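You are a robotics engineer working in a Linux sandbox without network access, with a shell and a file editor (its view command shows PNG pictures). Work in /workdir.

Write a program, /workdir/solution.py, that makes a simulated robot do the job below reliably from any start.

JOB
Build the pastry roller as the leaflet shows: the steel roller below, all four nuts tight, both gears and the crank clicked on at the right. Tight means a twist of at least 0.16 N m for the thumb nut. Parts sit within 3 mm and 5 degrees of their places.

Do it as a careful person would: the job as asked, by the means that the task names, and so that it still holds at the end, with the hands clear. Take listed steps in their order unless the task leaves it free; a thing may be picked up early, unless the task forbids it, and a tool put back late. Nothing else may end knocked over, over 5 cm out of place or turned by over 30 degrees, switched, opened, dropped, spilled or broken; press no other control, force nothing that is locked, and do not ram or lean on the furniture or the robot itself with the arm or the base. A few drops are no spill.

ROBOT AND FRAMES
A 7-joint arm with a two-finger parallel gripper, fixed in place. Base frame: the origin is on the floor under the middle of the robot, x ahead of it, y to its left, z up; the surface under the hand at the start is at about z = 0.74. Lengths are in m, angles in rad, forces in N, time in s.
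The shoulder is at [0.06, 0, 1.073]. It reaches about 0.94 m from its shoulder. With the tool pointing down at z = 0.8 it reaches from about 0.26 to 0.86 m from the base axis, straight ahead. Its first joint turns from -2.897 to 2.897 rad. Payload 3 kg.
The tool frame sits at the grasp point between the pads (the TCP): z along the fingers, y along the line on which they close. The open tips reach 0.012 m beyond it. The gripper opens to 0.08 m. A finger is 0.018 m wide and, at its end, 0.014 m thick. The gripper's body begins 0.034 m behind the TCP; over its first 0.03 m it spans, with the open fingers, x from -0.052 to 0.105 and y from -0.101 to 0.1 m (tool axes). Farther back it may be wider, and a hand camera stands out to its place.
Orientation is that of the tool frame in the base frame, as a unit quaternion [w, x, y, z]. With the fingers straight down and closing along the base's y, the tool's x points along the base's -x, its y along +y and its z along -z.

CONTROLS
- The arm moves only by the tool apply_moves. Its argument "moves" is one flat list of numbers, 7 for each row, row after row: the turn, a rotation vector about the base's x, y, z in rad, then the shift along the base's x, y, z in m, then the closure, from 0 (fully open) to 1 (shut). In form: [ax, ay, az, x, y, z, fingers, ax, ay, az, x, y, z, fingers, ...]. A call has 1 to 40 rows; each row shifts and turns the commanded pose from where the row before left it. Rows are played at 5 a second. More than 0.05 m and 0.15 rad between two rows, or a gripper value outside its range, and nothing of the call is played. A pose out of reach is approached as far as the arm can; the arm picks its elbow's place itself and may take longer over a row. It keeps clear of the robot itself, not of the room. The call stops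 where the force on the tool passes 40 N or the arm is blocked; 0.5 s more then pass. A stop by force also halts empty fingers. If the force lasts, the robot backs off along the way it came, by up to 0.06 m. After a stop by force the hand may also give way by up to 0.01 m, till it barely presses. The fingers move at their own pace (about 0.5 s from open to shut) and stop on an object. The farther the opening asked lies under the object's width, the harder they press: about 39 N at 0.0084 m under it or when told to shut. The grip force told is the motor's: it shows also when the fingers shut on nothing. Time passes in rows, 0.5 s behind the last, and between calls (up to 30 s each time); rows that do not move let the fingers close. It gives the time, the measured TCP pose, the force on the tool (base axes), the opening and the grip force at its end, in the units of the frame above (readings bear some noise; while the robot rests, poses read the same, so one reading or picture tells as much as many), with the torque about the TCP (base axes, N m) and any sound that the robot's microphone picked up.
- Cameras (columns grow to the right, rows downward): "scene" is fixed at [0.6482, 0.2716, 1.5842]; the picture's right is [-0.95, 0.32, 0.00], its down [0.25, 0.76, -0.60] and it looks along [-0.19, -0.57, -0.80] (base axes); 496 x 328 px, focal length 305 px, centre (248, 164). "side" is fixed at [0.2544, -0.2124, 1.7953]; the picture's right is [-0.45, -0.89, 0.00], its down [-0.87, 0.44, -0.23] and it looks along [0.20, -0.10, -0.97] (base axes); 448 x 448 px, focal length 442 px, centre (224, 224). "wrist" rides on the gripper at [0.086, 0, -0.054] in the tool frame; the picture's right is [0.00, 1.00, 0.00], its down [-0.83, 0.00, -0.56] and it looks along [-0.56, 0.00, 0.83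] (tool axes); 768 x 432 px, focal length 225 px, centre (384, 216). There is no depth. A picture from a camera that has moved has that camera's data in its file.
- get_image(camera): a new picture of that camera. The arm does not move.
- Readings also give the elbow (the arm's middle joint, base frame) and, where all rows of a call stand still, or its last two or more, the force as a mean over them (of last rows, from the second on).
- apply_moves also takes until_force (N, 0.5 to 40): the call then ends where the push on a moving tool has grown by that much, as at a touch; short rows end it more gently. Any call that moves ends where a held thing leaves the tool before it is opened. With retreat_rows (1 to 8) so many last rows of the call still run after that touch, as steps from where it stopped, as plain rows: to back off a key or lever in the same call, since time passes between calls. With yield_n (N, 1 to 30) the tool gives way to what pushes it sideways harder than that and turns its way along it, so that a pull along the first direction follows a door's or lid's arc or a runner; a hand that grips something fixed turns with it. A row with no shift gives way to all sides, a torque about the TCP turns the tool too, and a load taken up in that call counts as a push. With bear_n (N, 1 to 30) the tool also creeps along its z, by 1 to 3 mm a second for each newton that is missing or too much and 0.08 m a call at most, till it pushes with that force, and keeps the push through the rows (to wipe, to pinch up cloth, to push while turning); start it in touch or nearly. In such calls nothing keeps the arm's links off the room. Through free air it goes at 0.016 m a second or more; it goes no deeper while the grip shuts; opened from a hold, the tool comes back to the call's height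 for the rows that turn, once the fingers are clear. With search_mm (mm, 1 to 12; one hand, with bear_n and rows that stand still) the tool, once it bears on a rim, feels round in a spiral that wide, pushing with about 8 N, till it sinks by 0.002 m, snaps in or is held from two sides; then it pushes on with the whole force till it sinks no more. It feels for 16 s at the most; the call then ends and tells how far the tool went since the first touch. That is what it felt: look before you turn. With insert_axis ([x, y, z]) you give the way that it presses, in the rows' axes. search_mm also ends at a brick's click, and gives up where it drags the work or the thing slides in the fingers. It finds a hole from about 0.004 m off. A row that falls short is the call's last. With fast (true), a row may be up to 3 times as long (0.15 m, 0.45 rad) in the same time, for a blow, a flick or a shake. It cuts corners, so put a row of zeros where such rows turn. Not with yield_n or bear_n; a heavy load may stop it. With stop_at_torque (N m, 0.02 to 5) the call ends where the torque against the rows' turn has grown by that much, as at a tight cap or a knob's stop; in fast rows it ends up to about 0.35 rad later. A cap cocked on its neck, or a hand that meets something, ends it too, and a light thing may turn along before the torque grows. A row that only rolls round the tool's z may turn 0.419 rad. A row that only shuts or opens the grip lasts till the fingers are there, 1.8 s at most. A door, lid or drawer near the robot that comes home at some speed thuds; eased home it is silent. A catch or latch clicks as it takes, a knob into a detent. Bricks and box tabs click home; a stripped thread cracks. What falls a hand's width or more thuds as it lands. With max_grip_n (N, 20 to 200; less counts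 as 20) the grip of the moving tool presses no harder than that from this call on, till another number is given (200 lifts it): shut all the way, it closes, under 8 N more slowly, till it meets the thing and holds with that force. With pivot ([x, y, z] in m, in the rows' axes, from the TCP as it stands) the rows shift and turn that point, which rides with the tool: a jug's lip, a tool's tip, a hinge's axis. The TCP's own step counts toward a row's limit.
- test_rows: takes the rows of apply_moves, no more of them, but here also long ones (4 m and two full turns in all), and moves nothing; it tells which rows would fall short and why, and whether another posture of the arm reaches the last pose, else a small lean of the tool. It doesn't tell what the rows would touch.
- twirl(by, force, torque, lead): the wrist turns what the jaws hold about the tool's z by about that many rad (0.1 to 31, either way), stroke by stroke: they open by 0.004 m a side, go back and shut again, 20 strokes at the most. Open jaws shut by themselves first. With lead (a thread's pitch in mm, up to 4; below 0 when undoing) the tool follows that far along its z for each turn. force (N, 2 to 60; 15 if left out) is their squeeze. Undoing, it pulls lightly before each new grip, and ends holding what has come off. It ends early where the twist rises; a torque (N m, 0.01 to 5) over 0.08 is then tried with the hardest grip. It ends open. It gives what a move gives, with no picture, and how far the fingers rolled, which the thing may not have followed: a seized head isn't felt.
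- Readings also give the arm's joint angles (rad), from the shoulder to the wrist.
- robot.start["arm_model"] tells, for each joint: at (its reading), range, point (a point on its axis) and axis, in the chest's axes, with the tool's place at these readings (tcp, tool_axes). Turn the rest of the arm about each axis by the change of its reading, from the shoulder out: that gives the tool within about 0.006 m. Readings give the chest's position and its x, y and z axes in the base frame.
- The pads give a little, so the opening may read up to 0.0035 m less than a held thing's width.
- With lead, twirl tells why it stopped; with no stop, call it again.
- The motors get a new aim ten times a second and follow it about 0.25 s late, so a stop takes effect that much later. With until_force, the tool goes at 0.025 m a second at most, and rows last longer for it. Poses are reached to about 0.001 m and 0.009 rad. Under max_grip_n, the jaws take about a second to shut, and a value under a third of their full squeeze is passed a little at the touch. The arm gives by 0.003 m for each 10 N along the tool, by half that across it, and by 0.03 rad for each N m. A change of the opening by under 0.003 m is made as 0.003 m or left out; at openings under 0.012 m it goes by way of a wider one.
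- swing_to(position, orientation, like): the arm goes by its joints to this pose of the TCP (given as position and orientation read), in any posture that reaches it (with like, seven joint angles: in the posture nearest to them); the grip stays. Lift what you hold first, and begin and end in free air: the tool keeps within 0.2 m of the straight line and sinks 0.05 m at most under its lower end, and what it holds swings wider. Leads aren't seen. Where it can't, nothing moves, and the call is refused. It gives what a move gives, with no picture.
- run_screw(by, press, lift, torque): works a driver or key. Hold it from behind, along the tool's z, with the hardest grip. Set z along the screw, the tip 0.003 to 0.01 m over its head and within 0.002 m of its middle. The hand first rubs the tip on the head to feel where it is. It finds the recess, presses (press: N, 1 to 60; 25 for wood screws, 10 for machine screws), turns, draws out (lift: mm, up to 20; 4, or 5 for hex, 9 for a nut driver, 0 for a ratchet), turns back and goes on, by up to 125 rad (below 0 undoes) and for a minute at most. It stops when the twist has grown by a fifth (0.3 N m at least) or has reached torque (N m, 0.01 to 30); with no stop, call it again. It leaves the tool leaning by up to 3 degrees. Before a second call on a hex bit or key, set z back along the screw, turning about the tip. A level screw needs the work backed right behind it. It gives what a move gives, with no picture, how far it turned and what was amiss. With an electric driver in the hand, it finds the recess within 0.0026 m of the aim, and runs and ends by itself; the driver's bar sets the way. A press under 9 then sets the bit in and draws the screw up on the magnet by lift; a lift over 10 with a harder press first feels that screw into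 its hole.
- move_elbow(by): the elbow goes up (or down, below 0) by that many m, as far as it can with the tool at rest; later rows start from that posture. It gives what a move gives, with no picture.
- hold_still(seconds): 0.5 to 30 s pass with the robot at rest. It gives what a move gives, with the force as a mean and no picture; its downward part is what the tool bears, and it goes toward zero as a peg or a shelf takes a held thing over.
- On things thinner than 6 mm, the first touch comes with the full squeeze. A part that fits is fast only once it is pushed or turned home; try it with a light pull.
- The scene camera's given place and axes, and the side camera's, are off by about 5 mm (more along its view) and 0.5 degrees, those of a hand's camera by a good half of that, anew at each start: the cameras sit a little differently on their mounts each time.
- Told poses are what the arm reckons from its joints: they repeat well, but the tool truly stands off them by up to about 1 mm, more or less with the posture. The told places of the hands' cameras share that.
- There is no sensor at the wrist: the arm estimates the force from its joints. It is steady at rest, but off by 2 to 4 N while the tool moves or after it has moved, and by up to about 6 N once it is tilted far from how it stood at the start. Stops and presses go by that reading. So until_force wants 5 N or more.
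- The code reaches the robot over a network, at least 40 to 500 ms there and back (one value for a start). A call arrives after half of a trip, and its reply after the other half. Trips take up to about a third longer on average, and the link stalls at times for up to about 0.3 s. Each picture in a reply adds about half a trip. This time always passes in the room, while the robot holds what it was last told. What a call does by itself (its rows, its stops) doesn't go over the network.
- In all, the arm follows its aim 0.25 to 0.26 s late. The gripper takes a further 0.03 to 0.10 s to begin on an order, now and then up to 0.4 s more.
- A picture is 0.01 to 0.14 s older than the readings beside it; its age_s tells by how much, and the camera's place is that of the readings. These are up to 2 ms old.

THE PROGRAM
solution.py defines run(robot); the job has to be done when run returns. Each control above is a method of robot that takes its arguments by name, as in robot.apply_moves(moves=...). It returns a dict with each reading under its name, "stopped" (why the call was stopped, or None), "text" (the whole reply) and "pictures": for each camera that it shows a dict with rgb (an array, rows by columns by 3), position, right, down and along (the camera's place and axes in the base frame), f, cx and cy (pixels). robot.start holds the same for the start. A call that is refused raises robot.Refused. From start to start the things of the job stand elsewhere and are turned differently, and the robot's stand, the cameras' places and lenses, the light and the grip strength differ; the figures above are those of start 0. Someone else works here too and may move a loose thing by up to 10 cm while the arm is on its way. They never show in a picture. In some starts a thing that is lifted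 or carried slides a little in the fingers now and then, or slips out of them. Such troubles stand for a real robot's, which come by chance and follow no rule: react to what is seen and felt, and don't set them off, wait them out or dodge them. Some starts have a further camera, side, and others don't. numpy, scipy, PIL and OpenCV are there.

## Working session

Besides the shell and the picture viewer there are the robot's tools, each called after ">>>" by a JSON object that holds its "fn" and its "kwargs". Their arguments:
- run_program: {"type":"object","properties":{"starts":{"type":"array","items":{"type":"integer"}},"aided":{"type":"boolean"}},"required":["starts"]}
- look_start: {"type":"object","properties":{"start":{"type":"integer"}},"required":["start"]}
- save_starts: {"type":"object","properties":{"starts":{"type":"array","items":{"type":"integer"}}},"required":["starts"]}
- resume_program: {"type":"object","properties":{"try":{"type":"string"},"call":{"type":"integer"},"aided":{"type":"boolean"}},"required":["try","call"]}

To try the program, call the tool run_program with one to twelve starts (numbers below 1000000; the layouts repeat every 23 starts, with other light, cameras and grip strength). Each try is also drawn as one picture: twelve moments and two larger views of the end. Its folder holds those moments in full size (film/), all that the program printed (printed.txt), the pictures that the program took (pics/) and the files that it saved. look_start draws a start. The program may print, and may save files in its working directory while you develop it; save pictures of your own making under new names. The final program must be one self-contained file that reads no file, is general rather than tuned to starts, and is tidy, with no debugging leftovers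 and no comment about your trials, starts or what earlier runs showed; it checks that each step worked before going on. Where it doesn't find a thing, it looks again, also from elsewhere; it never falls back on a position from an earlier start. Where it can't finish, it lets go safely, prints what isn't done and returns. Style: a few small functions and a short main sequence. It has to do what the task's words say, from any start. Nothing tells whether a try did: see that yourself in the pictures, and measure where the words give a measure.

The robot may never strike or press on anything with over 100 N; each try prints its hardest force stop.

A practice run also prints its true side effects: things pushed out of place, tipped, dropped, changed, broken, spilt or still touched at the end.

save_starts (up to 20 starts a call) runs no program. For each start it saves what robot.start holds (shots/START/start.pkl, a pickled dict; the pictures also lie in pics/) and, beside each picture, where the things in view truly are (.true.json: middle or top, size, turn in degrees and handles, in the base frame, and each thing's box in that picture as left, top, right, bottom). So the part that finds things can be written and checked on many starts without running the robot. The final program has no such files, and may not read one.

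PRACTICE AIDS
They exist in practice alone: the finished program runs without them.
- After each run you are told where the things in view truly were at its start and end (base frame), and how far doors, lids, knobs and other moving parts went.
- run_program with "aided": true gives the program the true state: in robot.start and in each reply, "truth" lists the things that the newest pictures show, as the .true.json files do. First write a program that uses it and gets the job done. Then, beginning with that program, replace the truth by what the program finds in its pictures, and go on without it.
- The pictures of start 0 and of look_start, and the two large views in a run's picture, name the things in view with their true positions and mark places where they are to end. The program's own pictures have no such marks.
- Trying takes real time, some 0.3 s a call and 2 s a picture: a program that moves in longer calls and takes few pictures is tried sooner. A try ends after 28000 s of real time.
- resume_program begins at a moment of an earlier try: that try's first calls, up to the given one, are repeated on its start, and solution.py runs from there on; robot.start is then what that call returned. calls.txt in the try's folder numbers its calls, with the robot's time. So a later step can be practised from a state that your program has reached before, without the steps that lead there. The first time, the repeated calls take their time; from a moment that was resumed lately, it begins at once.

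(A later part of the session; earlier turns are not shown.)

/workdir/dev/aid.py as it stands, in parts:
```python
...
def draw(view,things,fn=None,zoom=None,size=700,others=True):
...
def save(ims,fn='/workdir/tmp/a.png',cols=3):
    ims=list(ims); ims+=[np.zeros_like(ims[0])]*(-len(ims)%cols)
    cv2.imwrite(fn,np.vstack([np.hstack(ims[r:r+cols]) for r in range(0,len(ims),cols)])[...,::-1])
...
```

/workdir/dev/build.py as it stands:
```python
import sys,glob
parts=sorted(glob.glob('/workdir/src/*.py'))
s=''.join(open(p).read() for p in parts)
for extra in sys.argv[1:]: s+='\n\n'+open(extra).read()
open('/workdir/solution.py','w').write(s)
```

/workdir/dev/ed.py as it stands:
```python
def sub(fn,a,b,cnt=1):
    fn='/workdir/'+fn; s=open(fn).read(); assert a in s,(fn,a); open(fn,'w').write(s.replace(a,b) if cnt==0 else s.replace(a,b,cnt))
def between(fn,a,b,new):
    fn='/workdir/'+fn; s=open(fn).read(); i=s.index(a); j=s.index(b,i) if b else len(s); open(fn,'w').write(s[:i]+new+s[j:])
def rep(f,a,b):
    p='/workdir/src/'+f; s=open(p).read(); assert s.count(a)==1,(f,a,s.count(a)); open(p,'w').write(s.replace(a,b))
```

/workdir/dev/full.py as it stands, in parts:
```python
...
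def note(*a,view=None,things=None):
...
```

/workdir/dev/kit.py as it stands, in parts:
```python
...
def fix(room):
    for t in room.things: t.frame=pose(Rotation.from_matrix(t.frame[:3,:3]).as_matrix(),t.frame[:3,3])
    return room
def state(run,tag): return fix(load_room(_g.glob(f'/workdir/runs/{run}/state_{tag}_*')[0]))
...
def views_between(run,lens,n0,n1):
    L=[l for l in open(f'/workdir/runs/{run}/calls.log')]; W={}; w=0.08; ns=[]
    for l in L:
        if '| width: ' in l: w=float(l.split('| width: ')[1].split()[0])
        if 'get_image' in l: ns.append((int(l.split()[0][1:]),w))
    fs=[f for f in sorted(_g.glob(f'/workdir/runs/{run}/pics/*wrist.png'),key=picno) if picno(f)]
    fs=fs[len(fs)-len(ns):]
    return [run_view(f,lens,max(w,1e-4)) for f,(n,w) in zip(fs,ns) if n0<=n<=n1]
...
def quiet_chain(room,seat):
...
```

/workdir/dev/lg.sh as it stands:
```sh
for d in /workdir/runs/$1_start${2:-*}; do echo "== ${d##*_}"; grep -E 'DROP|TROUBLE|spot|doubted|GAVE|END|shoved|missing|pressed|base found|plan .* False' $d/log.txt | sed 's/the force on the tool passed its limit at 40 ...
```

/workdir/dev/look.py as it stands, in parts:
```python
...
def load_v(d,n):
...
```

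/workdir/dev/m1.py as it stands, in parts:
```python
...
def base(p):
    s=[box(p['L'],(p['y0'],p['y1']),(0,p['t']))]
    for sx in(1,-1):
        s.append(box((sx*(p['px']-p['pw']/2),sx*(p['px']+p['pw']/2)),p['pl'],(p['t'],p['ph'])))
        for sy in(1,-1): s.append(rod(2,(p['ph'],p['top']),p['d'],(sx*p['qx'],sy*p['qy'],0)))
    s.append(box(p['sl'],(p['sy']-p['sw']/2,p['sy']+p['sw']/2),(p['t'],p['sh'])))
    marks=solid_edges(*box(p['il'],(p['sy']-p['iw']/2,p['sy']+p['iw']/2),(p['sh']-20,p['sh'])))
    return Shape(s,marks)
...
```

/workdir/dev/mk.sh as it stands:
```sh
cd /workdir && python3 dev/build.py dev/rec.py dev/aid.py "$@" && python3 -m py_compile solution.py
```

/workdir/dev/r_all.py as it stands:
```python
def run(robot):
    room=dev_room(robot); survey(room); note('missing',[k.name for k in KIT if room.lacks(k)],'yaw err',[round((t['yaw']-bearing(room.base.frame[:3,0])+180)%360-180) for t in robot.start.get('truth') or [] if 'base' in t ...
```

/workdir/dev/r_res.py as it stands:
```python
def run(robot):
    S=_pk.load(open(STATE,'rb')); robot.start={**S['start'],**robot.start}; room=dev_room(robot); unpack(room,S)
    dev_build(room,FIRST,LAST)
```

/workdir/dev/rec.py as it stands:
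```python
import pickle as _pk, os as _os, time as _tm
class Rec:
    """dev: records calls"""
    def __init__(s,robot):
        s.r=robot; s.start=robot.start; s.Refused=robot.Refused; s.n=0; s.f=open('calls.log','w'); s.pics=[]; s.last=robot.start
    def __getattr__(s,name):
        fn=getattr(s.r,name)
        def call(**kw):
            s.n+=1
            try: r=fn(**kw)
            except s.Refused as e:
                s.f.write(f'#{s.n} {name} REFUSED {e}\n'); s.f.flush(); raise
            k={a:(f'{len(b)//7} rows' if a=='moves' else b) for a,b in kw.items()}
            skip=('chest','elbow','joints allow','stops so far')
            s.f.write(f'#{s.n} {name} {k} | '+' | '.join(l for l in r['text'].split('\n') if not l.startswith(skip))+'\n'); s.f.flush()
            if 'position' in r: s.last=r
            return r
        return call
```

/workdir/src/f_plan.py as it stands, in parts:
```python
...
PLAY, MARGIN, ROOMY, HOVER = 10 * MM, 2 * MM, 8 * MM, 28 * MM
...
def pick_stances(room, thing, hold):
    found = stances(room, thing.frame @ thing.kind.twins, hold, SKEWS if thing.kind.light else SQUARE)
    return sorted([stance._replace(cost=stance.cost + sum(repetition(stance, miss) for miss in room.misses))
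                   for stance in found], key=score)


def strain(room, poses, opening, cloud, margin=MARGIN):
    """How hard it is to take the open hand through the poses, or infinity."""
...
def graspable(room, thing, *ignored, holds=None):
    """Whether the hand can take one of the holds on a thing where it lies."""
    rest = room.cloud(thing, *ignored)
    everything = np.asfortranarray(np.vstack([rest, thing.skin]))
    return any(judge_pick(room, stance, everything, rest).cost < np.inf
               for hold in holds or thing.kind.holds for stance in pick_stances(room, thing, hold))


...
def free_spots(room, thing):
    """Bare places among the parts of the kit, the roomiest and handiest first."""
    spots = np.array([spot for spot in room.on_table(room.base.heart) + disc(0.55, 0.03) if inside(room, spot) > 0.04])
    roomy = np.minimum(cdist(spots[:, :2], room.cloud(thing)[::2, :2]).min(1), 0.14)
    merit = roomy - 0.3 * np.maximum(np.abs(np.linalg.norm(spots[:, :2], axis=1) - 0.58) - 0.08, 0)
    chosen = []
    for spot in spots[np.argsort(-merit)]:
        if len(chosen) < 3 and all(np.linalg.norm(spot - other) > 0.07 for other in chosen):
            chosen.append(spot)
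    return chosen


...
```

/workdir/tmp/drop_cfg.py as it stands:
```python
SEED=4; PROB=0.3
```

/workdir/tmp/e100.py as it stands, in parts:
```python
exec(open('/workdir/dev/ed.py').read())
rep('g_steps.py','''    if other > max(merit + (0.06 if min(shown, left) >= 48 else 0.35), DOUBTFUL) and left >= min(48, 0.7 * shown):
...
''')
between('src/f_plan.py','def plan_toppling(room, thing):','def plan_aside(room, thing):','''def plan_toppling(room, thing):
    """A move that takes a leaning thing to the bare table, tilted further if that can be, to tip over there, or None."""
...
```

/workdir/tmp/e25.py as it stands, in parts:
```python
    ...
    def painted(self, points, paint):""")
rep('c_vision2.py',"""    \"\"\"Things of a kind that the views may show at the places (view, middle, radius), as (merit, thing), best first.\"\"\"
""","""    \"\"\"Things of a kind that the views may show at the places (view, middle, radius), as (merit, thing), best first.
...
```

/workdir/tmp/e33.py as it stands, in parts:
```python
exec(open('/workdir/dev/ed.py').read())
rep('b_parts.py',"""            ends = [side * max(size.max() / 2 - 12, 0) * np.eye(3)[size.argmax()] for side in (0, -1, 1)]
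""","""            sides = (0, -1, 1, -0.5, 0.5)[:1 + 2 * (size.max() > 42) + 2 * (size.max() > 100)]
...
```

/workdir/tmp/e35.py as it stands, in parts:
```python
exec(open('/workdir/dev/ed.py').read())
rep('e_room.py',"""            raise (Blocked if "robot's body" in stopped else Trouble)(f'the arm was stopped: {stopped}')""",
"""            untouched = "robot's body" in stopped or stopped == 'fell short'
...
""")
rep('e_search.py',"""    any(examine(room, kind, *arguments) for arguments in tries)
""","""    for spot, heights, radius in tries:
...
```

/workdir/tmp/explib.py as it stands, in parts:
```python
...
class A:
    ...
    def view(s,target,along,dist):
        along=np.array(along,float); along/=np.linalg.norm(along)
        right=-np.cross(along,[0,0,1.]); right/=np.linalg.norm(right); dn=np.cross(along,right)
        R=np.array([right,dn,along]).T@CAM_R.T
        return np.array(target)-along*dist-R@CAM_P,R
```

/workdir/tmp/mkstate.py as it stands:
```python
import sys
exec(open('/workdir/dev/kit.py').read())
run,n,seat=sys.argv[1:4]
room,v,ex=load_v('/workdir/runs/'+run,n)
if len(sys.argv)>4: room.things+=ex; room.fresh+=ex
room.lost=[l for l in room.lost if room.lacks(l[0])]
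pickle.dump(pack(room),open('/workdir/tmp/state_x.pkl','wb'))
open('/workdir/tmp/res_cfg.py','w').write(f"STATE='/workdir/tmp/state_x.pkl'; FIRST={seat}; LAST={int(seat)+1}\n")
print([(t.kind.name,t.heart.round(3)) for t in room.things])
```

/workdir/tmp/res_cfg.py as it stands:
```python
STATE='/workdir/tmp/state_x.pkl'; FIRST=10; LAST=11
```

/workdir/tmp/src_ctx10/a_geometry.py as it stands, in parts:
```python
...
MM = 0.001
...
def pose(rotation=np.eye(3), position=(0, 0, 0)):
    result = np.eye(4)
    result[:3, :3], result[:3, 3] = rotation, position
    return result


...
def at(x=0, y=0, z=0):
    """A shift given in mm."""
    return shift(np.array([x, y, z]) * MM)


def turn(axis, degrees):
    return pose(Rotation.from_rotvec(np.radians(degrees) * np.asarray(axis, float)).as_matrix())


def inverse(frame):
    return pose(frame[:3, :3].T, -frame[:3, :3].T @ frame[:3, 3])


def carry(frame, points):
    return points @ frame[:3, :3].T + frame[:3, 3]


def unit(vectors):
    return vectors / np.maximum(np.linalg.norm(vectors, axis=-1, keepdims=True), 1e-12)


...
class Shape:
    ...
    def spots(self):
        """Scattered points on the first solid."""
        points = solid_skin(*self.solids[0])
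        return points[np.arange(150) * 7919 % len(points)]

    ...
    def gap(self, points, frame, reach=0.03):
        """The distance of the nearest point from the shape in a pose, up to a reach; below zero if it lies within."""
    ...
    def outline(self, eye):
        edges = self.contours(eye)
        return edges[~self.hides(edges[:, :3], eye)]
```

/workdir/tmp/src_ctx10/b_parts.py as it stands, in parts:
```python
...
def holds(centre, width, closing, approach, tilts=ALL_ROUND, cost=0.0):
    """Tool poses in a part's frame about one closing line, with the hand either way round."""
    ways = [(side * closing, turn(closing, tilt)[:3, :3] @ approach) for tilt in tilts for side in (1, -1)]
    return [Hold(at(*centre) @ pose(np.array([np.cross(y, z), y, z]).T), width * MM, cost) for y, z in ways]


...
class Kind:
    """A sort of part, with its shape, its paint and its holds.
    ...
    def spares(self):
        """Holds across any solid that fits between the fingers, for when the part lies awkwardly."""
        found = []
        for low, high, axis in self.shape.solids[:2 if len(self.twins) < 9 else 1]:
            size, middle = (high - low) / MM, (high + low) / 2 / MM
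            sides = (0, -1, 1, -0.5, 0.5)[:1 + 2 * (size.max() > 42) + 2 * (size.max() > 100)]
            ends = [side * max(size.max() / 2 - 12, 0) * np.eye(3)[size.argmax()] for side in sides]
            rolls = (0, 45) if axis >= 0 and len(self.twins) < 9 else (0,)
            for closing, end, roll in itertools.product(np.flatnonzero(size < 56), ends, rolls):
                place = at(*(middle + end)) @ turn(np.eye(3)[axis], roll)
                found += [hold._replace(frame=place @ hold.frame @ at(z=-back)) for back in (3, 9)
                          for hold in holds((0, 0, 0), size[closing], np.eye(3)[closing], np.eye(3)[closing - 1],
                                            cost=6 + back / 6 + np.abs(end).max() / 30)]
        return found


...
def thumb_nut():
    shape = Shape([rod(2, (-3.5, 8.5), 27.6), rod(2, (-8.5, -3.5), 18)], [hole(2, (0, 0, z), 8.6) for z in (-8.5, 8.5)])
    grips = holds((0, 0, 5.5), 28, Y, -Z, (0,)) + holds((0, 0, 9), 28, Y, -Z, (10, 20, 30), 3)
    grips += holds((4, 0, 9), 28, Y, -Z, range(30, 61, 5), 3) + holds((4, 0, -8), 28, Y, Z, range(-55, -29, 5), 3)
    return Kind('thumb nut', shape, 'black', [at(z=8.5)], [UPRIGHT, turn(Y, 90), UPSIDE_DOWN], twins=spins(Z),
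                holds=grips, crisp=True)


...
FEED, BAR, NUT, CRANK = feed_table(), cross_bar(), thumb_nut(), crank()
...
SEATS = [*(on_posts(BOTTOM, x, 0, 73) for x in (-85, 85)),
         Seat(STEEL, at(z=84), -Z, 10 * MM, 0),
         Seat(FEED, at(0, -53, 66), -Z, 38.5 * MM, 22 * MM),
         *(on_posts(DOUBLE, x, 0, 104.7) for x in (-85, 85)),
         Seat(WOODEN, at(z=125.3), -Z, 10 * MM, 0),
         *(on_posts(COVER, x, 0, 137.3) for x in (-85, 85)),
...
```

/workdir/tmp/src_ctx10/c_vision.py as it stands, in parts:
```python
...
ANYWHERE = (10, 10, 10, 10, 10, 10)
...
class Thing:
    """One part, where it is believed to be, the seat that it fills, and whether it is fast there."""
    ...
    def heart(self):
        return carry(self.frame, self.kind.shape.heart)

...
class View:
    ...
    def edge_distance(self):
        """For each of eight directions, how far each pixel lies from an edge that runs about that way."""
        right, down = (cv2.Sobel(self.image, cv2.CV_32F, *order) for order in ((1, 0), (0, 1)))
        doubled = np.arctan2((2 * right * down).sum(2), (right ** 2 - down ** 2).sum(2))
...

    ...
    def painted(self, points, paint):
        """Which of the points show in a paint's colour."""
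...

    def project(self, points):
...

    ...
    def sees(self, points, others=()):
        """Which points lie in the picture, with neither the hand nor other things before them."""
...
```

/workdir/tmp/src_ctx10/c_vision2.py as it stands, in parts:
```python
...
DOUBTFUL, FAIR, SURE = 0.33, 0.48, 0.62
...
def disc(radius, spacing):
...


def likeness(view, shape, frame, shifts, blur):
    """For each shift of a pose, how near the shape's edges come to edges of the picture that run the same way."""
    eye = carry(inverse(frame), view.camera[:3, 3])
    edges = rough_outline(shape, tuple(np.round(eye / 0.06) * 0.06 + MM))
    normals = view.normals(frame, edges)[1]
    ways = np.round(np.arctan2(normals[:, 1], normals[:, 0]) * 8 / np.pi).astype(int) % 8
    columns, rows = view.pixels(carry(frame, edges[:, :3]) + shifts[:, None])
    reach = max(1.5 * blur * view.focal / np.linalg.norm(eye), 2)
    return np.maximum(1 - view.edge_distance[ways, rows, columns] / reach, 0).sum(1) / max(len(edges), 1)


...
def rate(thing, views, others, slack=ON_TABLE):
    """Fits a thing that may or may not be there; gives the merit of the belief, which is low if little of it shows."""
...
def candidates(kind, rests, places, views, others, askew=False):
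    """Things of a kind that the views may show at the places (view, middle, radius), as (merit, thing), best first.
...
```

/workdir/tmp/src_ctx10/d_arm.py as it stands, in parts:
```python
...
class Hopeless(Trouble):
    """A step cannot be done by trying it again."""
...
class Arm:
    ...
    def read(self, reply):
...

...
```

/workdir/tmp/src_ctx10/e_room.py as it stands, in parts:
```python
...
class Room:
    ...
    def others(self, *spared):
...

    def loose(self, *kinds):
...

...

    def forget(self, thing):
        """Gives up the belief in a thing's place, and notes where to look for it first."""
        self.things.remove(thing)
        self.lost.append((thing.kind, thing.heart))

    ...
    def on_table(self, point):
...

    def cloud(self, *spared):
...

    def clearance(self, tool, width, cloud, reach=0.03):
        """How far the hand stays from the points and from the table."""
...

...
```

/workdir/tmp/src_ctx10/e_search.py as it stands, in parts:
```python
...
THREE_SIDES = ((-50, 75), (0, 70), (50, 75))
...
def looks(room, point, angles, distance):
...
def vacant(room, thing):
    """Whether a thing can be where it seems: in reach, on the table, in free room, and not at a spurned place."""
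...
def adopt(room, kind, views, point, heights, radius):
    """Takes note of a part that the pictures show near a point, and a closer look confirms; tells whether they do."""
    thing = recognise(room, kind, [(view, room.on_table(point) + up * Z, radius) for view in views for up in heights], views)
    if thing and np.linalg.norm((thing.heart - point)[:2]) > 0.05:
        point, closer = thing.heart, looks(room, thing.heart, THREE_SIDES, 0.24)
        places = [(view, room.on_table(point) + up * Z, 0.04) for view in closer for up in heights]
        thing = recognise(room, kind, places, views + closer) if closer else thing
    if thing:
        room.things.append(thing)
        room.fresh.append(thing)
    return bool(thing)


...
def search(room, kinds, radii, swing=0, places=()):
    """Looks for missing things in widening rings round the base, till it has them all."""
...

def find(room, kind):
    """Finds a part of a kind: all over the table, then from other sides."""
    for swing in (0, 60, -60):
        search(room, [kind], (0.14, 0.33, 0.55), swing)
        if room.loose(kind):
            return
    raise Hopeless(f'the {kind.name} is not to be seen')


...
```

View /workdir/tmp/a.png

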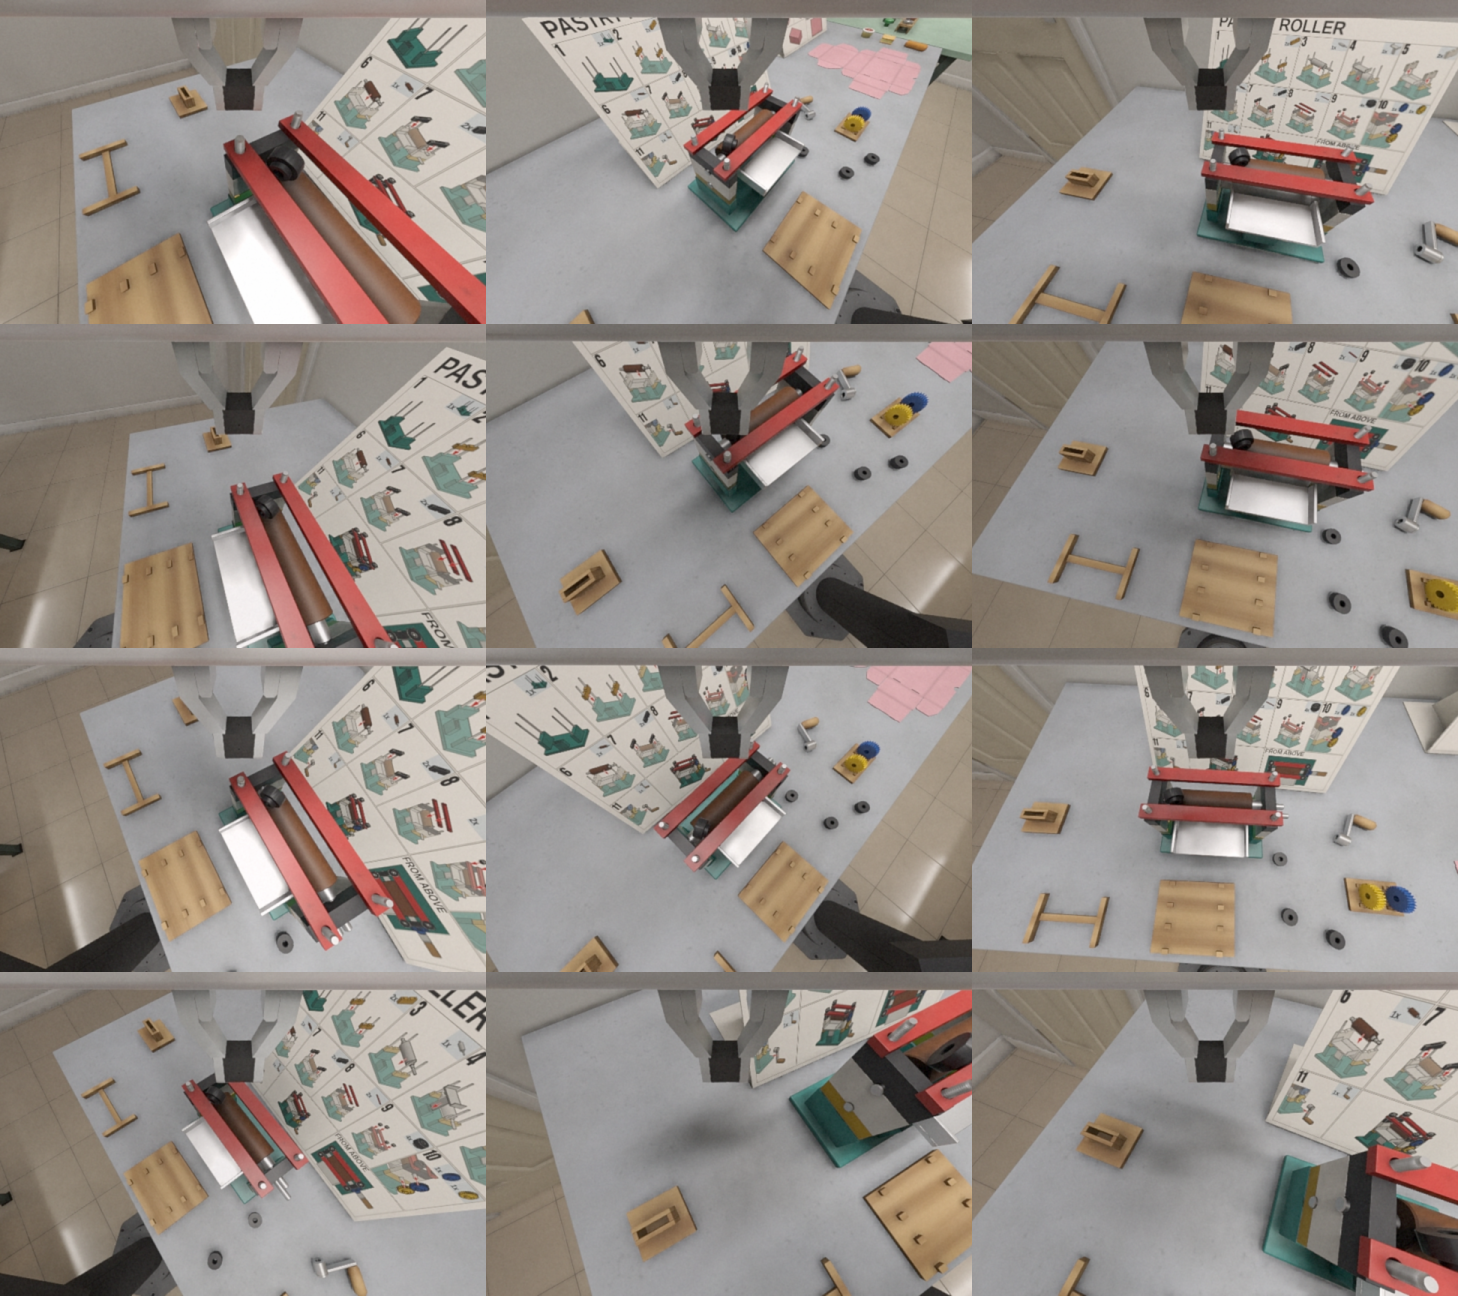

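```bash
cd /workdir && sh dev/lg.sh 039 102 120 | head -24; cat > tmp/t101.py <<'EOF'
exec(open('/workdir/dev/kit.py').read())
run='041_start138'
room,v,ex=load_v('/workdir/runs/'+run,86); fix(room)
V=views_between(run,room.lens,519,575)
# hand-made start near the lodged nut
res=[]
for vs,name in ((V[1:4],'view_base'),(V[4:7],'first'),(V[7:10],'second')):
    best=[]
    for rest in NUT.postures+NUT.leans:
        for h in range(0,360,30):
            f=room.base.frame@at(-66,0,148)@turn(Z,h)@pose(rest[:3,:3])
            th=Thing(NUT,f); m=rate(th,vs,room.others(),ANYWHERE); best.append((m,th))
    best.sort(key=score,reverse=True)
    for m,th in best[:3]: print(name,round(m,2),(carry(inverse(room.base.frame),th.frame[:3,3])*1000).round(0),(inverse(room.base.frame)@th.frame)[:3,2].round(2),vacant(room,th),round(room.base.gap(th.skin)*1000,1))
    res+=[draw(w,[best[0][1],room.base],zoom=[0],size=300) for w in vs]
save(res,cols=3)
print(len(NUT.postures),len(NUT.leans))
EOF
OMP_NUM_THREADS=1 timeout 500 python3 tmp/t101.py
```

```text
== start102
#89 spot thumb nut 0.75 [ 62. -28. 75.] [-0. -0. 1.] err 1 [1]
#89 missing [] yaw err [0] [ 0.4 -0.3 -0.2 1.3 0.8 -2.5] 
#153 plan wooden roller False 0.9 [180.  0.  0.  0.  0.  0.] 
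#241 DROP wooden roller 0.15 
#242 T wooden roller slipped out [41]
#268 spot wooden roller 0.87 [54. -8. 77.] [0. 0. 1.] err 1 [42]
#318 T cover is not as it was [55]
#344 spot cover 0.83 [85. 35. 75.] [-0. 0. 1.] err 1 [56]
#357 spot cover 0.83 [85. 35. 75.] [0. 0. 1.] err 0 [57]
#389 DROP cross bar 0.02 
#390 T cross bar slipped out [65]
#416 spot cross bar 0.73 [60. 19. 76.] [ 0. -0. 1.] err 1 [66]
#447 DROP cross bar 0.13 
#448 T cross bar slipped out [74]
#474 spot cross bar 0.79 [55. 19. 76.] [ 0. -0. 1.] err 0 [75]
#526 DROP thumb nut 0.87 
#527 T thumb nut slipped out [90]
#566 spot thumb nut 0.65 [72. -4. 92.] [-0. -0. 1.] err 1 [91]
#579 spot thumb nut 0.6 [72. -4. 92.] [-0. -0. 1.] err 2 [92]
#674 plan crank False 5.8 [101. 101. -42. 12.  7.  0.] 
#734 pressed 1.4 False [-0.7, -4.7, 1.7] 1 [125]
#750 plan blue gear False 2.0 [ 0. 165.  0.  0.  0.  5.] 
#791 plan crank False 1.9 [ -0. 127. -127.  39.  4. -60.] 
view_base 0.44 [-53.  -9. 159.] [-0.44  0.9   0.06] True -0.0
view_base 0.24 [-62.   1. 152.] [0.6  0.41 0.69] False -5.1
view_base 0.23 [-65.  -2. 148.] [ 0.72 -0.67 -0.17] False -7.5
first 0.41 [-63.  -5. 139.] [-0.88 -0.46  0.07] False -8.3
first 0.39 [-64.   1. 150.] [ 0.45 -0.82 -0.36] False -7.1
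first 0.36 [-63.  -2. 145.] [-0.45  0.79  0.43] False -6.6
second 0.31 [-63.  -9. 154.] [-0.03  0.93  0.36] True -2.5
second 0.29 [-66.  -5. 151.] [ 0.99  0.09 -0.06] True -2.4
second 0.28 [-58. -11. 158.] [-0.54  0.83  0.11] True -2.0
3 6
```

View /workdir/tmp/a.png

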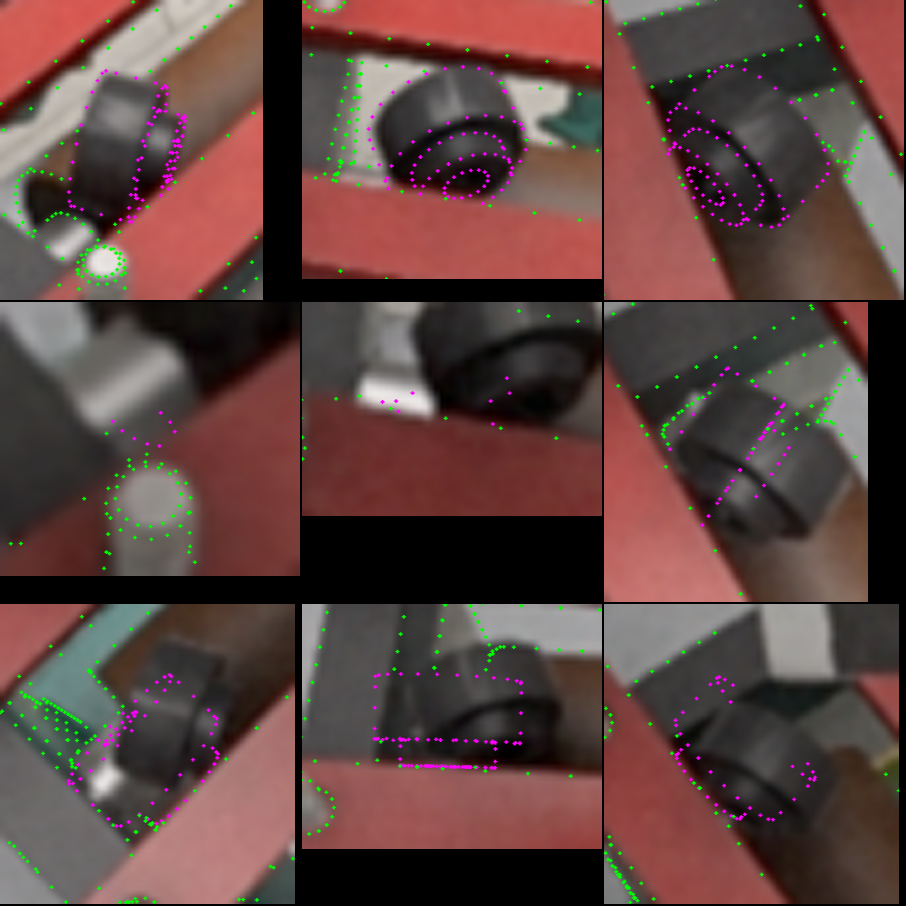

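```bash
cd /workdir && cat > tmp/t102.py <<'EOF'
exec(open('/workdir/dev/kit.py').read())
run='041_start138'
room,v,ex=load_v('/workdir/runs/'+run,86); fix(room)
V=views_between(run,room.lens,519,575)
true=carry(room.base.frame,np.array([-53,-9,159])*MM)
for vs,name in ((V[1:4],'view_base'),(V[4:7],'first'),(V[7:10],'second')):
  for rests,rn in ((NUT.postures,'post'),(NUT.leans,'leans')):
    t0=time.time()
    pt=room.on_table(room.base.heart)
    places=[(w,pt+up*Z,0.13) for w in vs for up in np.arange(0.05,0.18,0.018)]
    c=candidates(NUT,rests,places,vs,room.others(),askew=True)
    print(name,rn,f'{time.time()-t0:.0f}s',[(round(m,2),(carry(inverse(room.base.frame),th.frame[:3,3])*1000).round(0).astype(int).tolist(),bool(vacant(room,th))) for m,th in c[:3]])
EOF
OMP_NUM_THREADS=1 timeout 550 python3 tmp/t102.py
```

```text
view_base post 4s [(np.float64(0.33), [-66, -23, 108], True), (np.float64(0.32), [-69, -22, 99], True), (np.float64(0.23), [86, -34, 117], False)]
view_base leans 12s [(np.float64(0.44), [10, -25, 105], True), (np.float64(0.43), [-11, -35, 124], True), (np.float64(0.4), [-6, -34, 118], True)]
first post 4s [(np.float32(0.41), [81, -37, 97], False), (np.float32(0.37), [80, -37, 99], False), (np.float32(0.37), [84, -36, 103], False)]
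first leans 12s [(np.float32(0.58), [24, -29, 118], True), (np.float64(0.58), [7, -30, 119], True), (np.float32(0.56), [8, -30, 118], True)]
second post 3s [(np.float32(0.29), [-61, -54, 63], True), (np.float64(0.19), [-61, -56, 81], True), (np.float64(0.15), [-62, -54, 99], True)]
second leans 11s [(np.float32(0.46), [71, 15, 133], False), (np.float64(0.31), [-83, 6, 152], False), (np.float64(0.27), [-73, -8, 172], True)]
```

```bash
cd /workdir && cat > tmp/t103.py <<'EOF'
exec(open('/workdir/dev/kit.py').read())
run='041_start138'
room,v,ex=load_v('/workdir/runs/'+run,86); fix(room)
V=views_between(run,room.lens,519,575)
def discount(self,thing):
    edges=self.outline(thing)
    ends=[self.project(carry(thing.frame,edges[:,:3]+side*4*MM*edges[:,3:])) for side in (1,-1)]
    mask=cv2.polylines(np.zeros_like(self.ignored),np.int32(np.stack(ends,1)),False,1,4)
    self.edge_distance[:,mask>0]=999
ims=[]
for vs,name in ((V[1:4],'view_base'),(V[4:7],'first'),(V[7:10],'second')):
  for w in vs: discount(w,room.base)
  for rests,rn in ((NUT.postures,'post'),(NUT.leans,'leans')):
    t0=time.time()
    pt=room.on_table(room.base.heart)
    places=[(w,pt+up*Z,0.13) for w in vs for up in np.arange(0.05,0.18,0.018)]
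    c=candidates(NUT,rests,places,vs,room.others(),askew=True)
    print(name,rn,f'{time.time()-t0:.0f}s',[(round(float(m),2),(carry(inverse(room.base.frame),th.frame[:3,3])*1000).round(0).astype(int).tolist(),bool(vacant(room,th))) for m,th in c[:3]])
  ims+=[draw(w,[c[0][1],room.base],zoom=[0],size=260) for w in vs]
save(ims,cols=3)
EOF
OMP_NUM_THREADS=1 timeout 550 python3 tmp/t103.py
```

```text
view_base post 4s [(0.2, [-20, -74, 57], True), (-0.01, [100, -88, 76], True), (-0.02, [103, -87, 72], True)]
view_base leans 11s [(0.54, [25, -26, 108], True), (0.47, [-15, -21, 111], True), (0.45, [-9, -34, 122], True)]
first post 4s [(0.04, [9, -81, 73], True), (-0.01, [6, -81, 72], True), (-0.04, [101, -86, 76], True)]
first leans 12s [(0.6, [12, -31, 121], True), (0.17, [14, -36, 118], True), (-0.01, [99, -82, 82], True)]
second post 4s [(0.21, [-36, -76, 63], True), (0.2, [132, -70, 34], True), (0.15, [-42, -75, 63], True)]
second leans 12s [(0.02, [114, -66, 62], True), (0.0, [122, -66, 54], True), (0.0, [116, -65, 62], True)]
```

View /workdir/tmp/a.png

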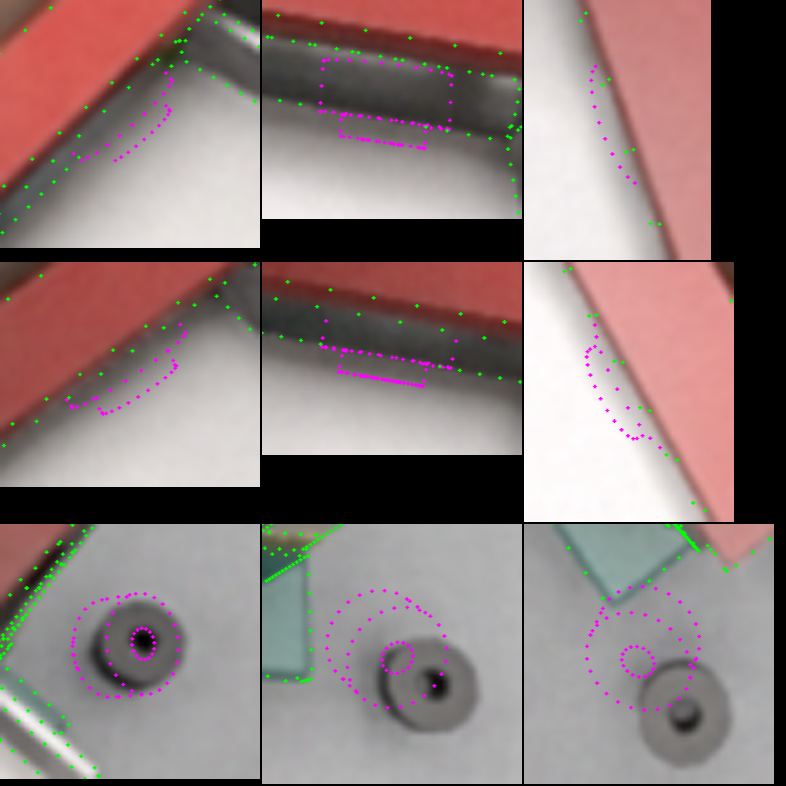

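```bash
cd /workdir && cat > tmp/t104.py <<'EOF'
exec(open('/workdir/dev/kit.py').read())
run='041_start138'
room,v,ex=load_v('/workdir/runs/'+run,86); fix(room)
V=views_between(run,room.lens,519,575)
def painted_places(room,kind,views):
    points=np.vstack([room.base.heart+disc(0.13,6*MM)+up*Z for up in np.arange(0.01,0.19,6*MM)])
    points=points[sum(view.painted(points,kind.paint)*1 for view in views)>1]
    votes=sum(view.sees(points,room.others())*(3*view.painted(points,kind.paint)-2) for view in views)
    points,votes=points[votes>1],votes[votes>1]
    weights=(cdist(points,points)<12*MM)@votes
    chosen=[]
    for i in np.argsort(-weights):
        if len(chosen)<3 and all(np.linalg.norm(points[i]-o)>0.025 for o,_ in chosen): chosen.append((points[i],weights[i]))
    return chosen
loc=lambda p:(carry(inverse(room.base.frame),p)*1000).round(0).astype(int).tolist()
for vs,name in ((V[1:4],'view_base'),(V[4:7],'first'),(V[7:10],'second'),(V[4:10],'1+2'),(V[1:10],'all')):
    t0=time.time(); P=painted_places(room,NUT,vs)
    print(name,f'{time.time()-t0:.1f}s',[(loc(p),int(w)) for p,w in P])
    for p,w in P[:1]:
        places=[(w,p-up*Z,0.012) for w in vs for up in (0.008,0.014)]
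        c=candidates(NUT,NUT.postures+NUT.leans,places,vs,room.others(),askew=True)
        print('    ',f'{time.time()-t0:.0f}s',[(round(float(m),2),loc(th.frame[:3,3]),(inverse(room.base.frame)@th.frame)[:3,2].round(1).tolist(),bool(vacant(room,th))) for m,th in c[:3]])
EOF
OMP_NUM_THREADS=1 timeout 550 python3 tmp/t104.py
```

```text
view_base 0.1s [([72, 2, 155], 58), ([-55, -7, 161], 51), ([-85, -3, 161], 39)]
     3s [(0.39, [67, -5, 154], [-1.0, 0.0, -0.2], True), (0.36, [71, -4, 155], [0.6, 0.0, 0.8], True), (0.35, [67, 5, 155], [-1.0, 0.0, -0.2], True)]
first 0.1s [([72, 2, 155], 61), ([59, -11, 173], 45), ([-110, -46, 23], 42)]
     3s [(0.38, [64, 4, 158], [-0.9, 0.0, -0.4], True), (0.36, [63, 3, 161], [-0.9, 0.0, -0.4], True), (0.31, [80, -7, 164], [-0.9, 0.0, -0.4], True)]
second 0.1s [([-55, -7, 167], 64), ([-77, 6, 161], 48), ([-55, -15, 191], 43)]
     5s [(0.32, [-53, -10, 159], [-0.5, 0.9, -0.0], True), (0.32, [-54, -9, 167], [-0.4, 0.9, 0.3], True), (0.3, [-55, -8, 159], [-0.4, 0.9, 0.2], True)]
1+2 0.3s [([-55, -7, 167], 89), ([-77, 6, 161], 68), ([76, -3, 155], 64)]
     6s [(0.36, [-54, -8, 158], [-0.4, 0.9, 0.1], True), (0.36, [-53, -10, 159], [-0.5, 0.9, -0.0], True), (0.35, [-53, -10, 159], [-0.5, 0.9, -0.0], True)]
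all 0.6s [([-55, -7, 161], 121), ([-81, 1, 161], 89), ([-55, -15, 185], 86)]
     8s [(0.43, [-54, -8, 158], [-0.4, 0.9, 0.1], True), (0.42, [-54, -8, 158], [-0.4, 0.9, 0.1], True), (0.37, [-53, -10, 160], [-0.5, 0.9, -0.0], True)]
```

```bash
cd /workdir && cat > tmp/t105.py <<'EOF'
exec(open('/workdir/dev/kit.py').read())
run='041_start138'
room,v,ex=load_v('/workdir/runs/'+run,86); fix(room)
V=views_between(run,room.lens,519,575)
loc=lambda p:(carry(inverse(room.base.frame),p)*1000).round(0).astype(int).tolist()
vs=V[1:10]; p=carry(room.base.frame,np.array([-55,-7,161])*MM)
c=candidates(NUT,NUT.postures+NUT.leans,[(w,p-up*Z,0.012) for w in vs for up in (0.008,0.016)],vs,room.others(),askew=True)
th=c[0][1]; print(c[0][0],loc(th.frame[:3,3]))
room=state(run,14); room.things=[t for t in room.things if t.kind is not NUT]; room.things.append(th); room.held=None
print(len(NUT.spares),graspable(room,th),graspable(room,th,holds=NUT.spares))
t0=time.time(); print(quiet_chain(room,SEATS[14]),time.time()-t0)
EOF
OMP_NUM_THREADS=1 timeout 550 python3 tmp/t105.py
```

```text
0.39349165123815455 [-53, -10, 159]
288 False False
['drag48', 'thum10', 'thum5'] 123.21113181114197
```

```bash
cd /workdir && cat > tmp/e101.py <<'EOF'
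exec(open('/workdir/dev/ed.py').read())
rep('b_parts.py','''                found += [hold._replace(frame=place @ hold.frame @ at(z=-back)) for back in (3, 9)
''','''                found += [hold._replace(frame=place @ hold.frame @ at(z=-back)) for back in backs
''')
rep('b_parts.py','''            rolls = (0, 45) if axis >= 0 and len(self.twins) < 9 else (0,)
''','''            rolls = (0, 45) if axis >= 0 and len(self.twins) < 9 else (0,)
            backs = (3, 9, 14) if 25 < size.max() < 45 else (3, 9)
''')
rep('e_search.py','''def find(room, kind):
    """Finds a part of a kind: all over the table, then from other sides."""
    for swing in (0, 60, -60):
        search(room, [kind], (0.14, 0.33, 0.55), swing)
        if room.loose(kind):
            return
    raise Hopeless(f'the {kind.name} is not to be seen')
''','''def painted_spots(room, kind, views):
    """The few spots in the free room over the base that show in a kind's paint from most sides."""
    points = np.vstack([room.base.heart + disc(0.13, 6 * MM) + up * Z for up in np.arange(0.01, 0.19, 6 * MM)])
    points = points[sum(view.painted(points, kind.paint) for view in views) > 2]
    votes = sum(view.sees(points, room.others()) * (3 * view.painted(points, kind.paint) - 2) for view in views)
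    points, votes = points[votes > 2], votes[votes > 2]
    return spread(points[np.argsort(-((cdist(points, points) < 12 * MM) @ votes))], 0.025)


def find_lodged(room, kind):
    """Looks closely at the base for a part that has lodged on it, half hidden."""
    tops = [carry(room.base.frame, np.array([x, 0, 0.13])) for x in (-0.05, 0.05)]
    views = [view for top in tops for view in looks(room, top, ((-70, 55), *THREE_SIDES, (70, 55)), 0.2)]
    for spot in painted_spots(room, kind, views) if views else ():
        places = [(view, spot - up * Z, 0.012) for view in views for up in (0.008, 0.016)]
        for merit, thing in candidates(kind, kind.postures + kind.leans, places, views, room.others(), askew=True):
            if merit > DOUBTFUL and vacant(room, thing):
                note('spot', kind.name, round(merit, 2), thing.heart.round(2) * 100, thing.frame[2, :3], view=views[-1], things=[thing])
                return room.adopt(thing)


def find(room, kind):
    """Finds a part of a kind: all over the table, then from other sides, then on the base."""
    for swing in (0, 60, -60):
        search(room, [kind], (0.14, 0.33, 0.55), swing)
        if room.loose(kind):
            return
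    find_lodged(room, kind)
    if not room.loose(kind):
        raise Hopeless(f'the {kind.name} is not to be seen')
''')
rep('e_search.py','''    if thing:
        room.things.append(thing)
        room.fresh.append(thing)
    return bool(thing)
''','''    if thing:
        room.admit(thing)
    return bool(thing)
''')
rep('e_search.py','return room.adopt(thing)','return room.admit(thing)')
rep('e_room.py','''    def forget(self, thing):
''','''    def admit(self, thing):
        """Takes note of a thing that has just been found."""
        self.things.append(thing)
        self.fresh.append(thing)

    def forget(self, thing):
''')
rep('f_plan.py','''    chosen = []
    for spot in spots[np.argsort(-merit)]:
        if len(chosen) < 3 and all(np.linalg.norm(spot - other) > 0.07 for other in chosen):
            chosen.append(spot)
    return chosen
''','''    return spread(spots[np.argsort(-merit)], 0.07)
''')
rep('c_vision2.py','''def likeness(view, shape, frame, shifts, blur):
''','''def spread(points, spacing):
    """The first three of the points that keep a distance from each other."""
    chosen = []
    for point in points:
        if len(chosen) < 3 and all(np.linalg.norm(point - other) > spacing for other in chosen):
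            chosen.append(point)
    return chosen


def likeness(view, shape, frame, shifts, blur):
''')
EOF
python3 tmp/e101.py && python3 dev/build.py && OMP_NUM_THREADS=1 timeout 550 python3 tmp/t105.py
```

```text
0.39349165123815455 [-53, -10, 159]
432 False False
['drag48', 'thum9', 'thum5'] 82.26666784286499
```

```bash
cd /workdir && cat > tmp/t106.py <<'EOF'
exec(open('/workdir/dev/kit.py').read())
run='041_start138'
room=state(run,14); room.things=[t for t in room.things if t.kind is not NUT]; room.held=None
ax=unit(np.array([-0.44,0.9,0.06])); R=np.array([unit(np.cross(Z,ax)),np.cross(ax,unit(np.cross(Z,ax))),ax]).T
th=Thing(NUT,room.base.frame@pose(R,np.array([-53,-9.5,159])*MM)); room.things.append(th)
rest=room.cloud(th); ev=room.cloud()
res=[]
for hold in NUT.spares:
    for st in pick_stances(room,th,hold):
        poses=[st.tool@at(z=-b) for b in (0,15,30,50)]
        g=min(room.clearance(t,st.opening,ev,ROOMY) for t in poses); g2=min(room.clearance(t,st.opening,rest,ROOMY) for t in poses)
        res.append((g,g2,hold.width,hold.cost,st))
res.sort(key=lambda r:-r[0])
for g,g2,w,c,st in res[:8]: print(round(g*1000,1),round(g2*1000,1),w,c,round(st.cost,1),(inverse(room.base.frame)@st.tool)[:3,2].round(2),strain(room,[st.tool],st.opening,ev))
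print(room.base.frame[:3,3],np.linalg.norm(th.heart[:2]))
res.sort(key=lambda r:-r[1])
for g,g2,w,c,st in res[:4]: print(round(g*1000,1),round(g2*1000,1),w,c,round(st.cost,1),(inverse(room.base.frame)@st.tool)[:3,2].round(2))
EOF
OMP_NUM_THREADS=1 timeout 550 python3 tmp/t106.py
```

```text
0.0 2.6 0.012 8.333333333333334 0.3 [-0.03  0.05 -1.  ] inf
0.0 0.9 0.012 8.333333333333334 0.6 [-0.26 -0.06 -0.96] inf
0.0 2.6 0.012 8.333333333333334 0.3 [-0.03  0.05 -1.  ] inf
0.0 0.9 0.012 8.333333333333334 0.6 [-0.26 -0.06 -0.96] inf
0.0 2.6 0.012 8.333333333333334 0.3 [-0.03  0.05 -1.  ] inf
0.0 0.9 0.012 8.333333333333334 0.6 [-0.26 -0.06 -0.96] inf
0.0 2.6 0.012 8.333333333333334 0.3 [-0.03  0.05 -1.  ] inf
0.0 0.9 0.012 8.333333333333334 0.6 [-0.26 -0.06 -0.96] inf
[ 0.52 -0.41  0.74] 0.6618617243274822
0.0 2.6 0.012 8.333333333333334 0.3 [-0.03  0.05 -1.  ]
0.0 2.6 0.012 8.333333333333334 0.3 [-0.03  0.05 -1.  ]
0.0 2.6 0.012 8.333333333333334 0.3 [-0.03  0.05 -1.  ]
0.0 2.6 0.012 8.333333333333334 0.3 [-0.03  0.05 -1.  ]
```

```bash
cd /workdir && cat > tmp/e102.py <<'EOF'
exec(open('/workdir/dev/ed.py').read())
rep('b_parts.py','for back in backs\n','for back in (3, 9)\n')
rep('b_parts.py','''            backs = (3, 9, 14) if 25 < size.max() < 45 else (3, 9)
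''','')
rep('b_parts.py','''    return Kind('thumb nut',''','''    grips += holds((15.5, 0, 0), 17, Z, -X, (0,), 8)
    return Kind('thumb nut',''')
EOF
python3 tmp/e102.py && python3 dev/build.py && OMP_NUM_THREADS=1 timeout 550 python3 tmp/t105.py; grep -n 'look_at\|^#8[0-9][0-9] \|^#9' runs/041_start138/calls.log | tail -3 | cut -c1-100
```

```text
0.39349165123815455 [-53, -10, 159]
288 True False
['thum9', 'thum5'] 19.874690771102905
908:#908 apply_moves {'moves': '1 rows'} | t: 1454.3 | position: [0.0845, -0.6932, 1.0013] | orienta
909:#909 get_image {'camera': 'wrist'} | taken
910:#910 get_image {'camera': 'wrist'} | taken
```

```bash
cd /workdir && python3 tmp/mkstate.py 041_start138 109 14 && echo "SEED=5; PROB=0" > tmp/drop_cfg.py && echo "def search(*a,**k): pass" > tmp/nosearch.py && sh dev/mk.sh dev/full.py tmp/drop_cfg.py dev/r_drop.py tmp/res_cfg.py dev/r_res.py tmp/nosearch.py
```

```text
[('base', array([ 0.52, -0.41,  0.75])), ('leaflet', array([ 0.6 , -0.58,  0.88])), ('holder', array([ 0.78, -0.13,  0.75])), ('crank', array([ 0.3 , -0.66,  0.75])), ('blue gear', array([ 0.18, -0.56,  0.77])), ('yellow gear', array([ 0.21, -0.53,  0.77])), ('stand', array([ 0.43, -0.29,  0.74])), ('stand', array([ 0.38, -0.24,  0.74])), ('stand', array([ 0.58, -0.1 ,  0.74])), ('stand', array([ 0.54, -0.06,  0.74])), ('stand', array([ 0.18, -0.56,  0.74])), ('stand', array([ 0.21, -0.53,  0.74]))]
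```

>>> {"fn": "resume_program", "kwargs": {"try": "041_start138", "call": 910, "aided": true}}

```text
start 138: the program ran to its end; ended at 1792 s after 198 calls; force stops 0; side effects: none; picture: runs/044_start138/film.png
truly, at the start (base frame, m): roller base middle [0.518, -0.404, 0.826], turned -135.0 degrees; bottom bearing middle [0.612, -0.235, 0.751], turned -64.0 degrees; bottom bearing middle [0.826, -0.346, 0.751], turned 141.0 degrees; double bearing middle [0.66, -0.309, 0.761], turned -87.0 degrees; double bearing middle [0.765, -0.385, 0.761], turned -140.0 degrees; bearing cover middle [0.67, -0.144, 0.752], turned -119.0 degrees; bearing cover middle [0.672, 0.018, 0.752], turned -148.0 degrees; steel roller middle [0.367, -0.251, 0.768], turned 136.0 degrees; wooden roller middle [0.427, -0.292, 0.768], turned 136.0 degrees; feed table middle [0.805, -0.229, 0.792], turned 11.0 degrees; cross bar middle [0.542, -0.062, 0.756], turned -135.0 degrees; cross bar middle [0.579, -0.099, 0.756], turned -135.0 degrees; yellow gear middle [0.212, -0.531, 0.768], turned 133.0 degrees; blue gear middle [0.174, -0.566, 0.768], turned 133.0 degrees; thumb nut middle [0.288, -0.392, 0.748], turned 125.0 degrees; thumb nut middle [0.209, -0.427, 0.748], turned -31.0 degrees
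truly, at the end (base frame, m): roller base middle [0.518, -0.404, 0.826], turned -135.0 degrees; bottom bearing middle [0.58, -0.347, 0.813], turned -135.0 degrees; bottom bearing middle [0.459, -0.466, 0.813], turned 45.0 degrees; double bearing middle [0.58, -0.346, 0.845], turned -135.0 degrees; double bearing middle [0.459, -0.467, 0.845], turned 45.0 degrees; bearing cover middle [0.58, -0.346, 0.877], turned -135.0 degrees; bearing cover middle [0.459, -0.467, 0.877], turned 45.0 degrees; steel roller middle [0.505, -0.421, 0.824], turned -45.0 degrees; wooden roller middle [0.513, -0.413, 0.865], turned -45.0 degrees; feed table middle [0.483, -0.369, 0.806], turned 45.0 degrees; cross bar middle [0.498, -0.385, 0.893], turned -135.0 degrees; cross bar middle [0.541, -0.428, 0.893], turned -135.0 degrees; yellow gear middle [0.212, -0.531, 0.768], turned 133.0 degrees; blue gear middle [0.174, -0.566, 0.768], turned 133.0 degrees; thumb nut middle [0.601, -0.368, 0.914], turned 154.0 degrees; thumb nut middle [0.438, -0.445, 0.914], turned -5.0 degrees
done
```

```bash
cd /workdir && cut -c1-150 runs/044_start138/log.txt | tail -42
```

```text
#0 SEAT 14 thumb nut cpu 0 wall 0 rss 86 
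#42 spot thumb nut 0.46 [ 55. -37. 90.] [-1. -0.  0.2] err 53 [1]
#48 shoved [-0.9 -0.8 0.6] [0.5, 0.0, -1.4] None 
#170 spot thumb nut 0.52 [ 52. -39. 90.] [ 0. -1.  0.3] err 86 [2]
#170 plan thumb nut True 5.5 [156.  0. -90.  4.  0.  9.] 
#174 relook 0.59 [ 0. -0.  0. -0.4 -0.1 -0.4] 
#176 grip None -1.5 
#178 sight 0.55 0.63 [ 0.1 0.3 -0.2 1.6 -0.1 -1.1] [3]
#183 sight 0.65 0.67 [ 0. -0. -0. -0. -0. -0.1] [4]
#183 base 0.73 0.75 [-0.  0.6 -0.6 0.5] [ 0.  0.6 -0.7 0.4] 
#185 sight 0.68 0.64 [ 0. -0.1 0.  0.  0. -0. ] [5]
#187 sight 0.63 0.66 [ 0. -0.1 -0.  0. -0. -0. ] [6]
#189 sight 0.57 0.62 [ 0. -0. -0. 0. 0. -0.] [7]
#189 went 9.1 0.0 [-1.2, -0.6, 1.9] 0 
#192 sight 0.62 0.62 [ 0.  0.2 -0. -0.1 0. -0.1] [8]
#192 went 1.3 0.0 [-3.1, -0.6, 2.4] 0 
#195 inspect 0.81 [ 0.3 1. -0. -1.5 -0.2 0.6] [9]
#196 inspect 0.81 [ 0.2 0.9 -0. -1.3 -0.2 0.5] [10]
#196 TRUE [ -0.7 -60.7 -0.6] 
#198 END [11]
```

```bash
cd /workdir && sh dev/mk.sh dev/full.py dev/r_all.py
```

```text
(no output)
```

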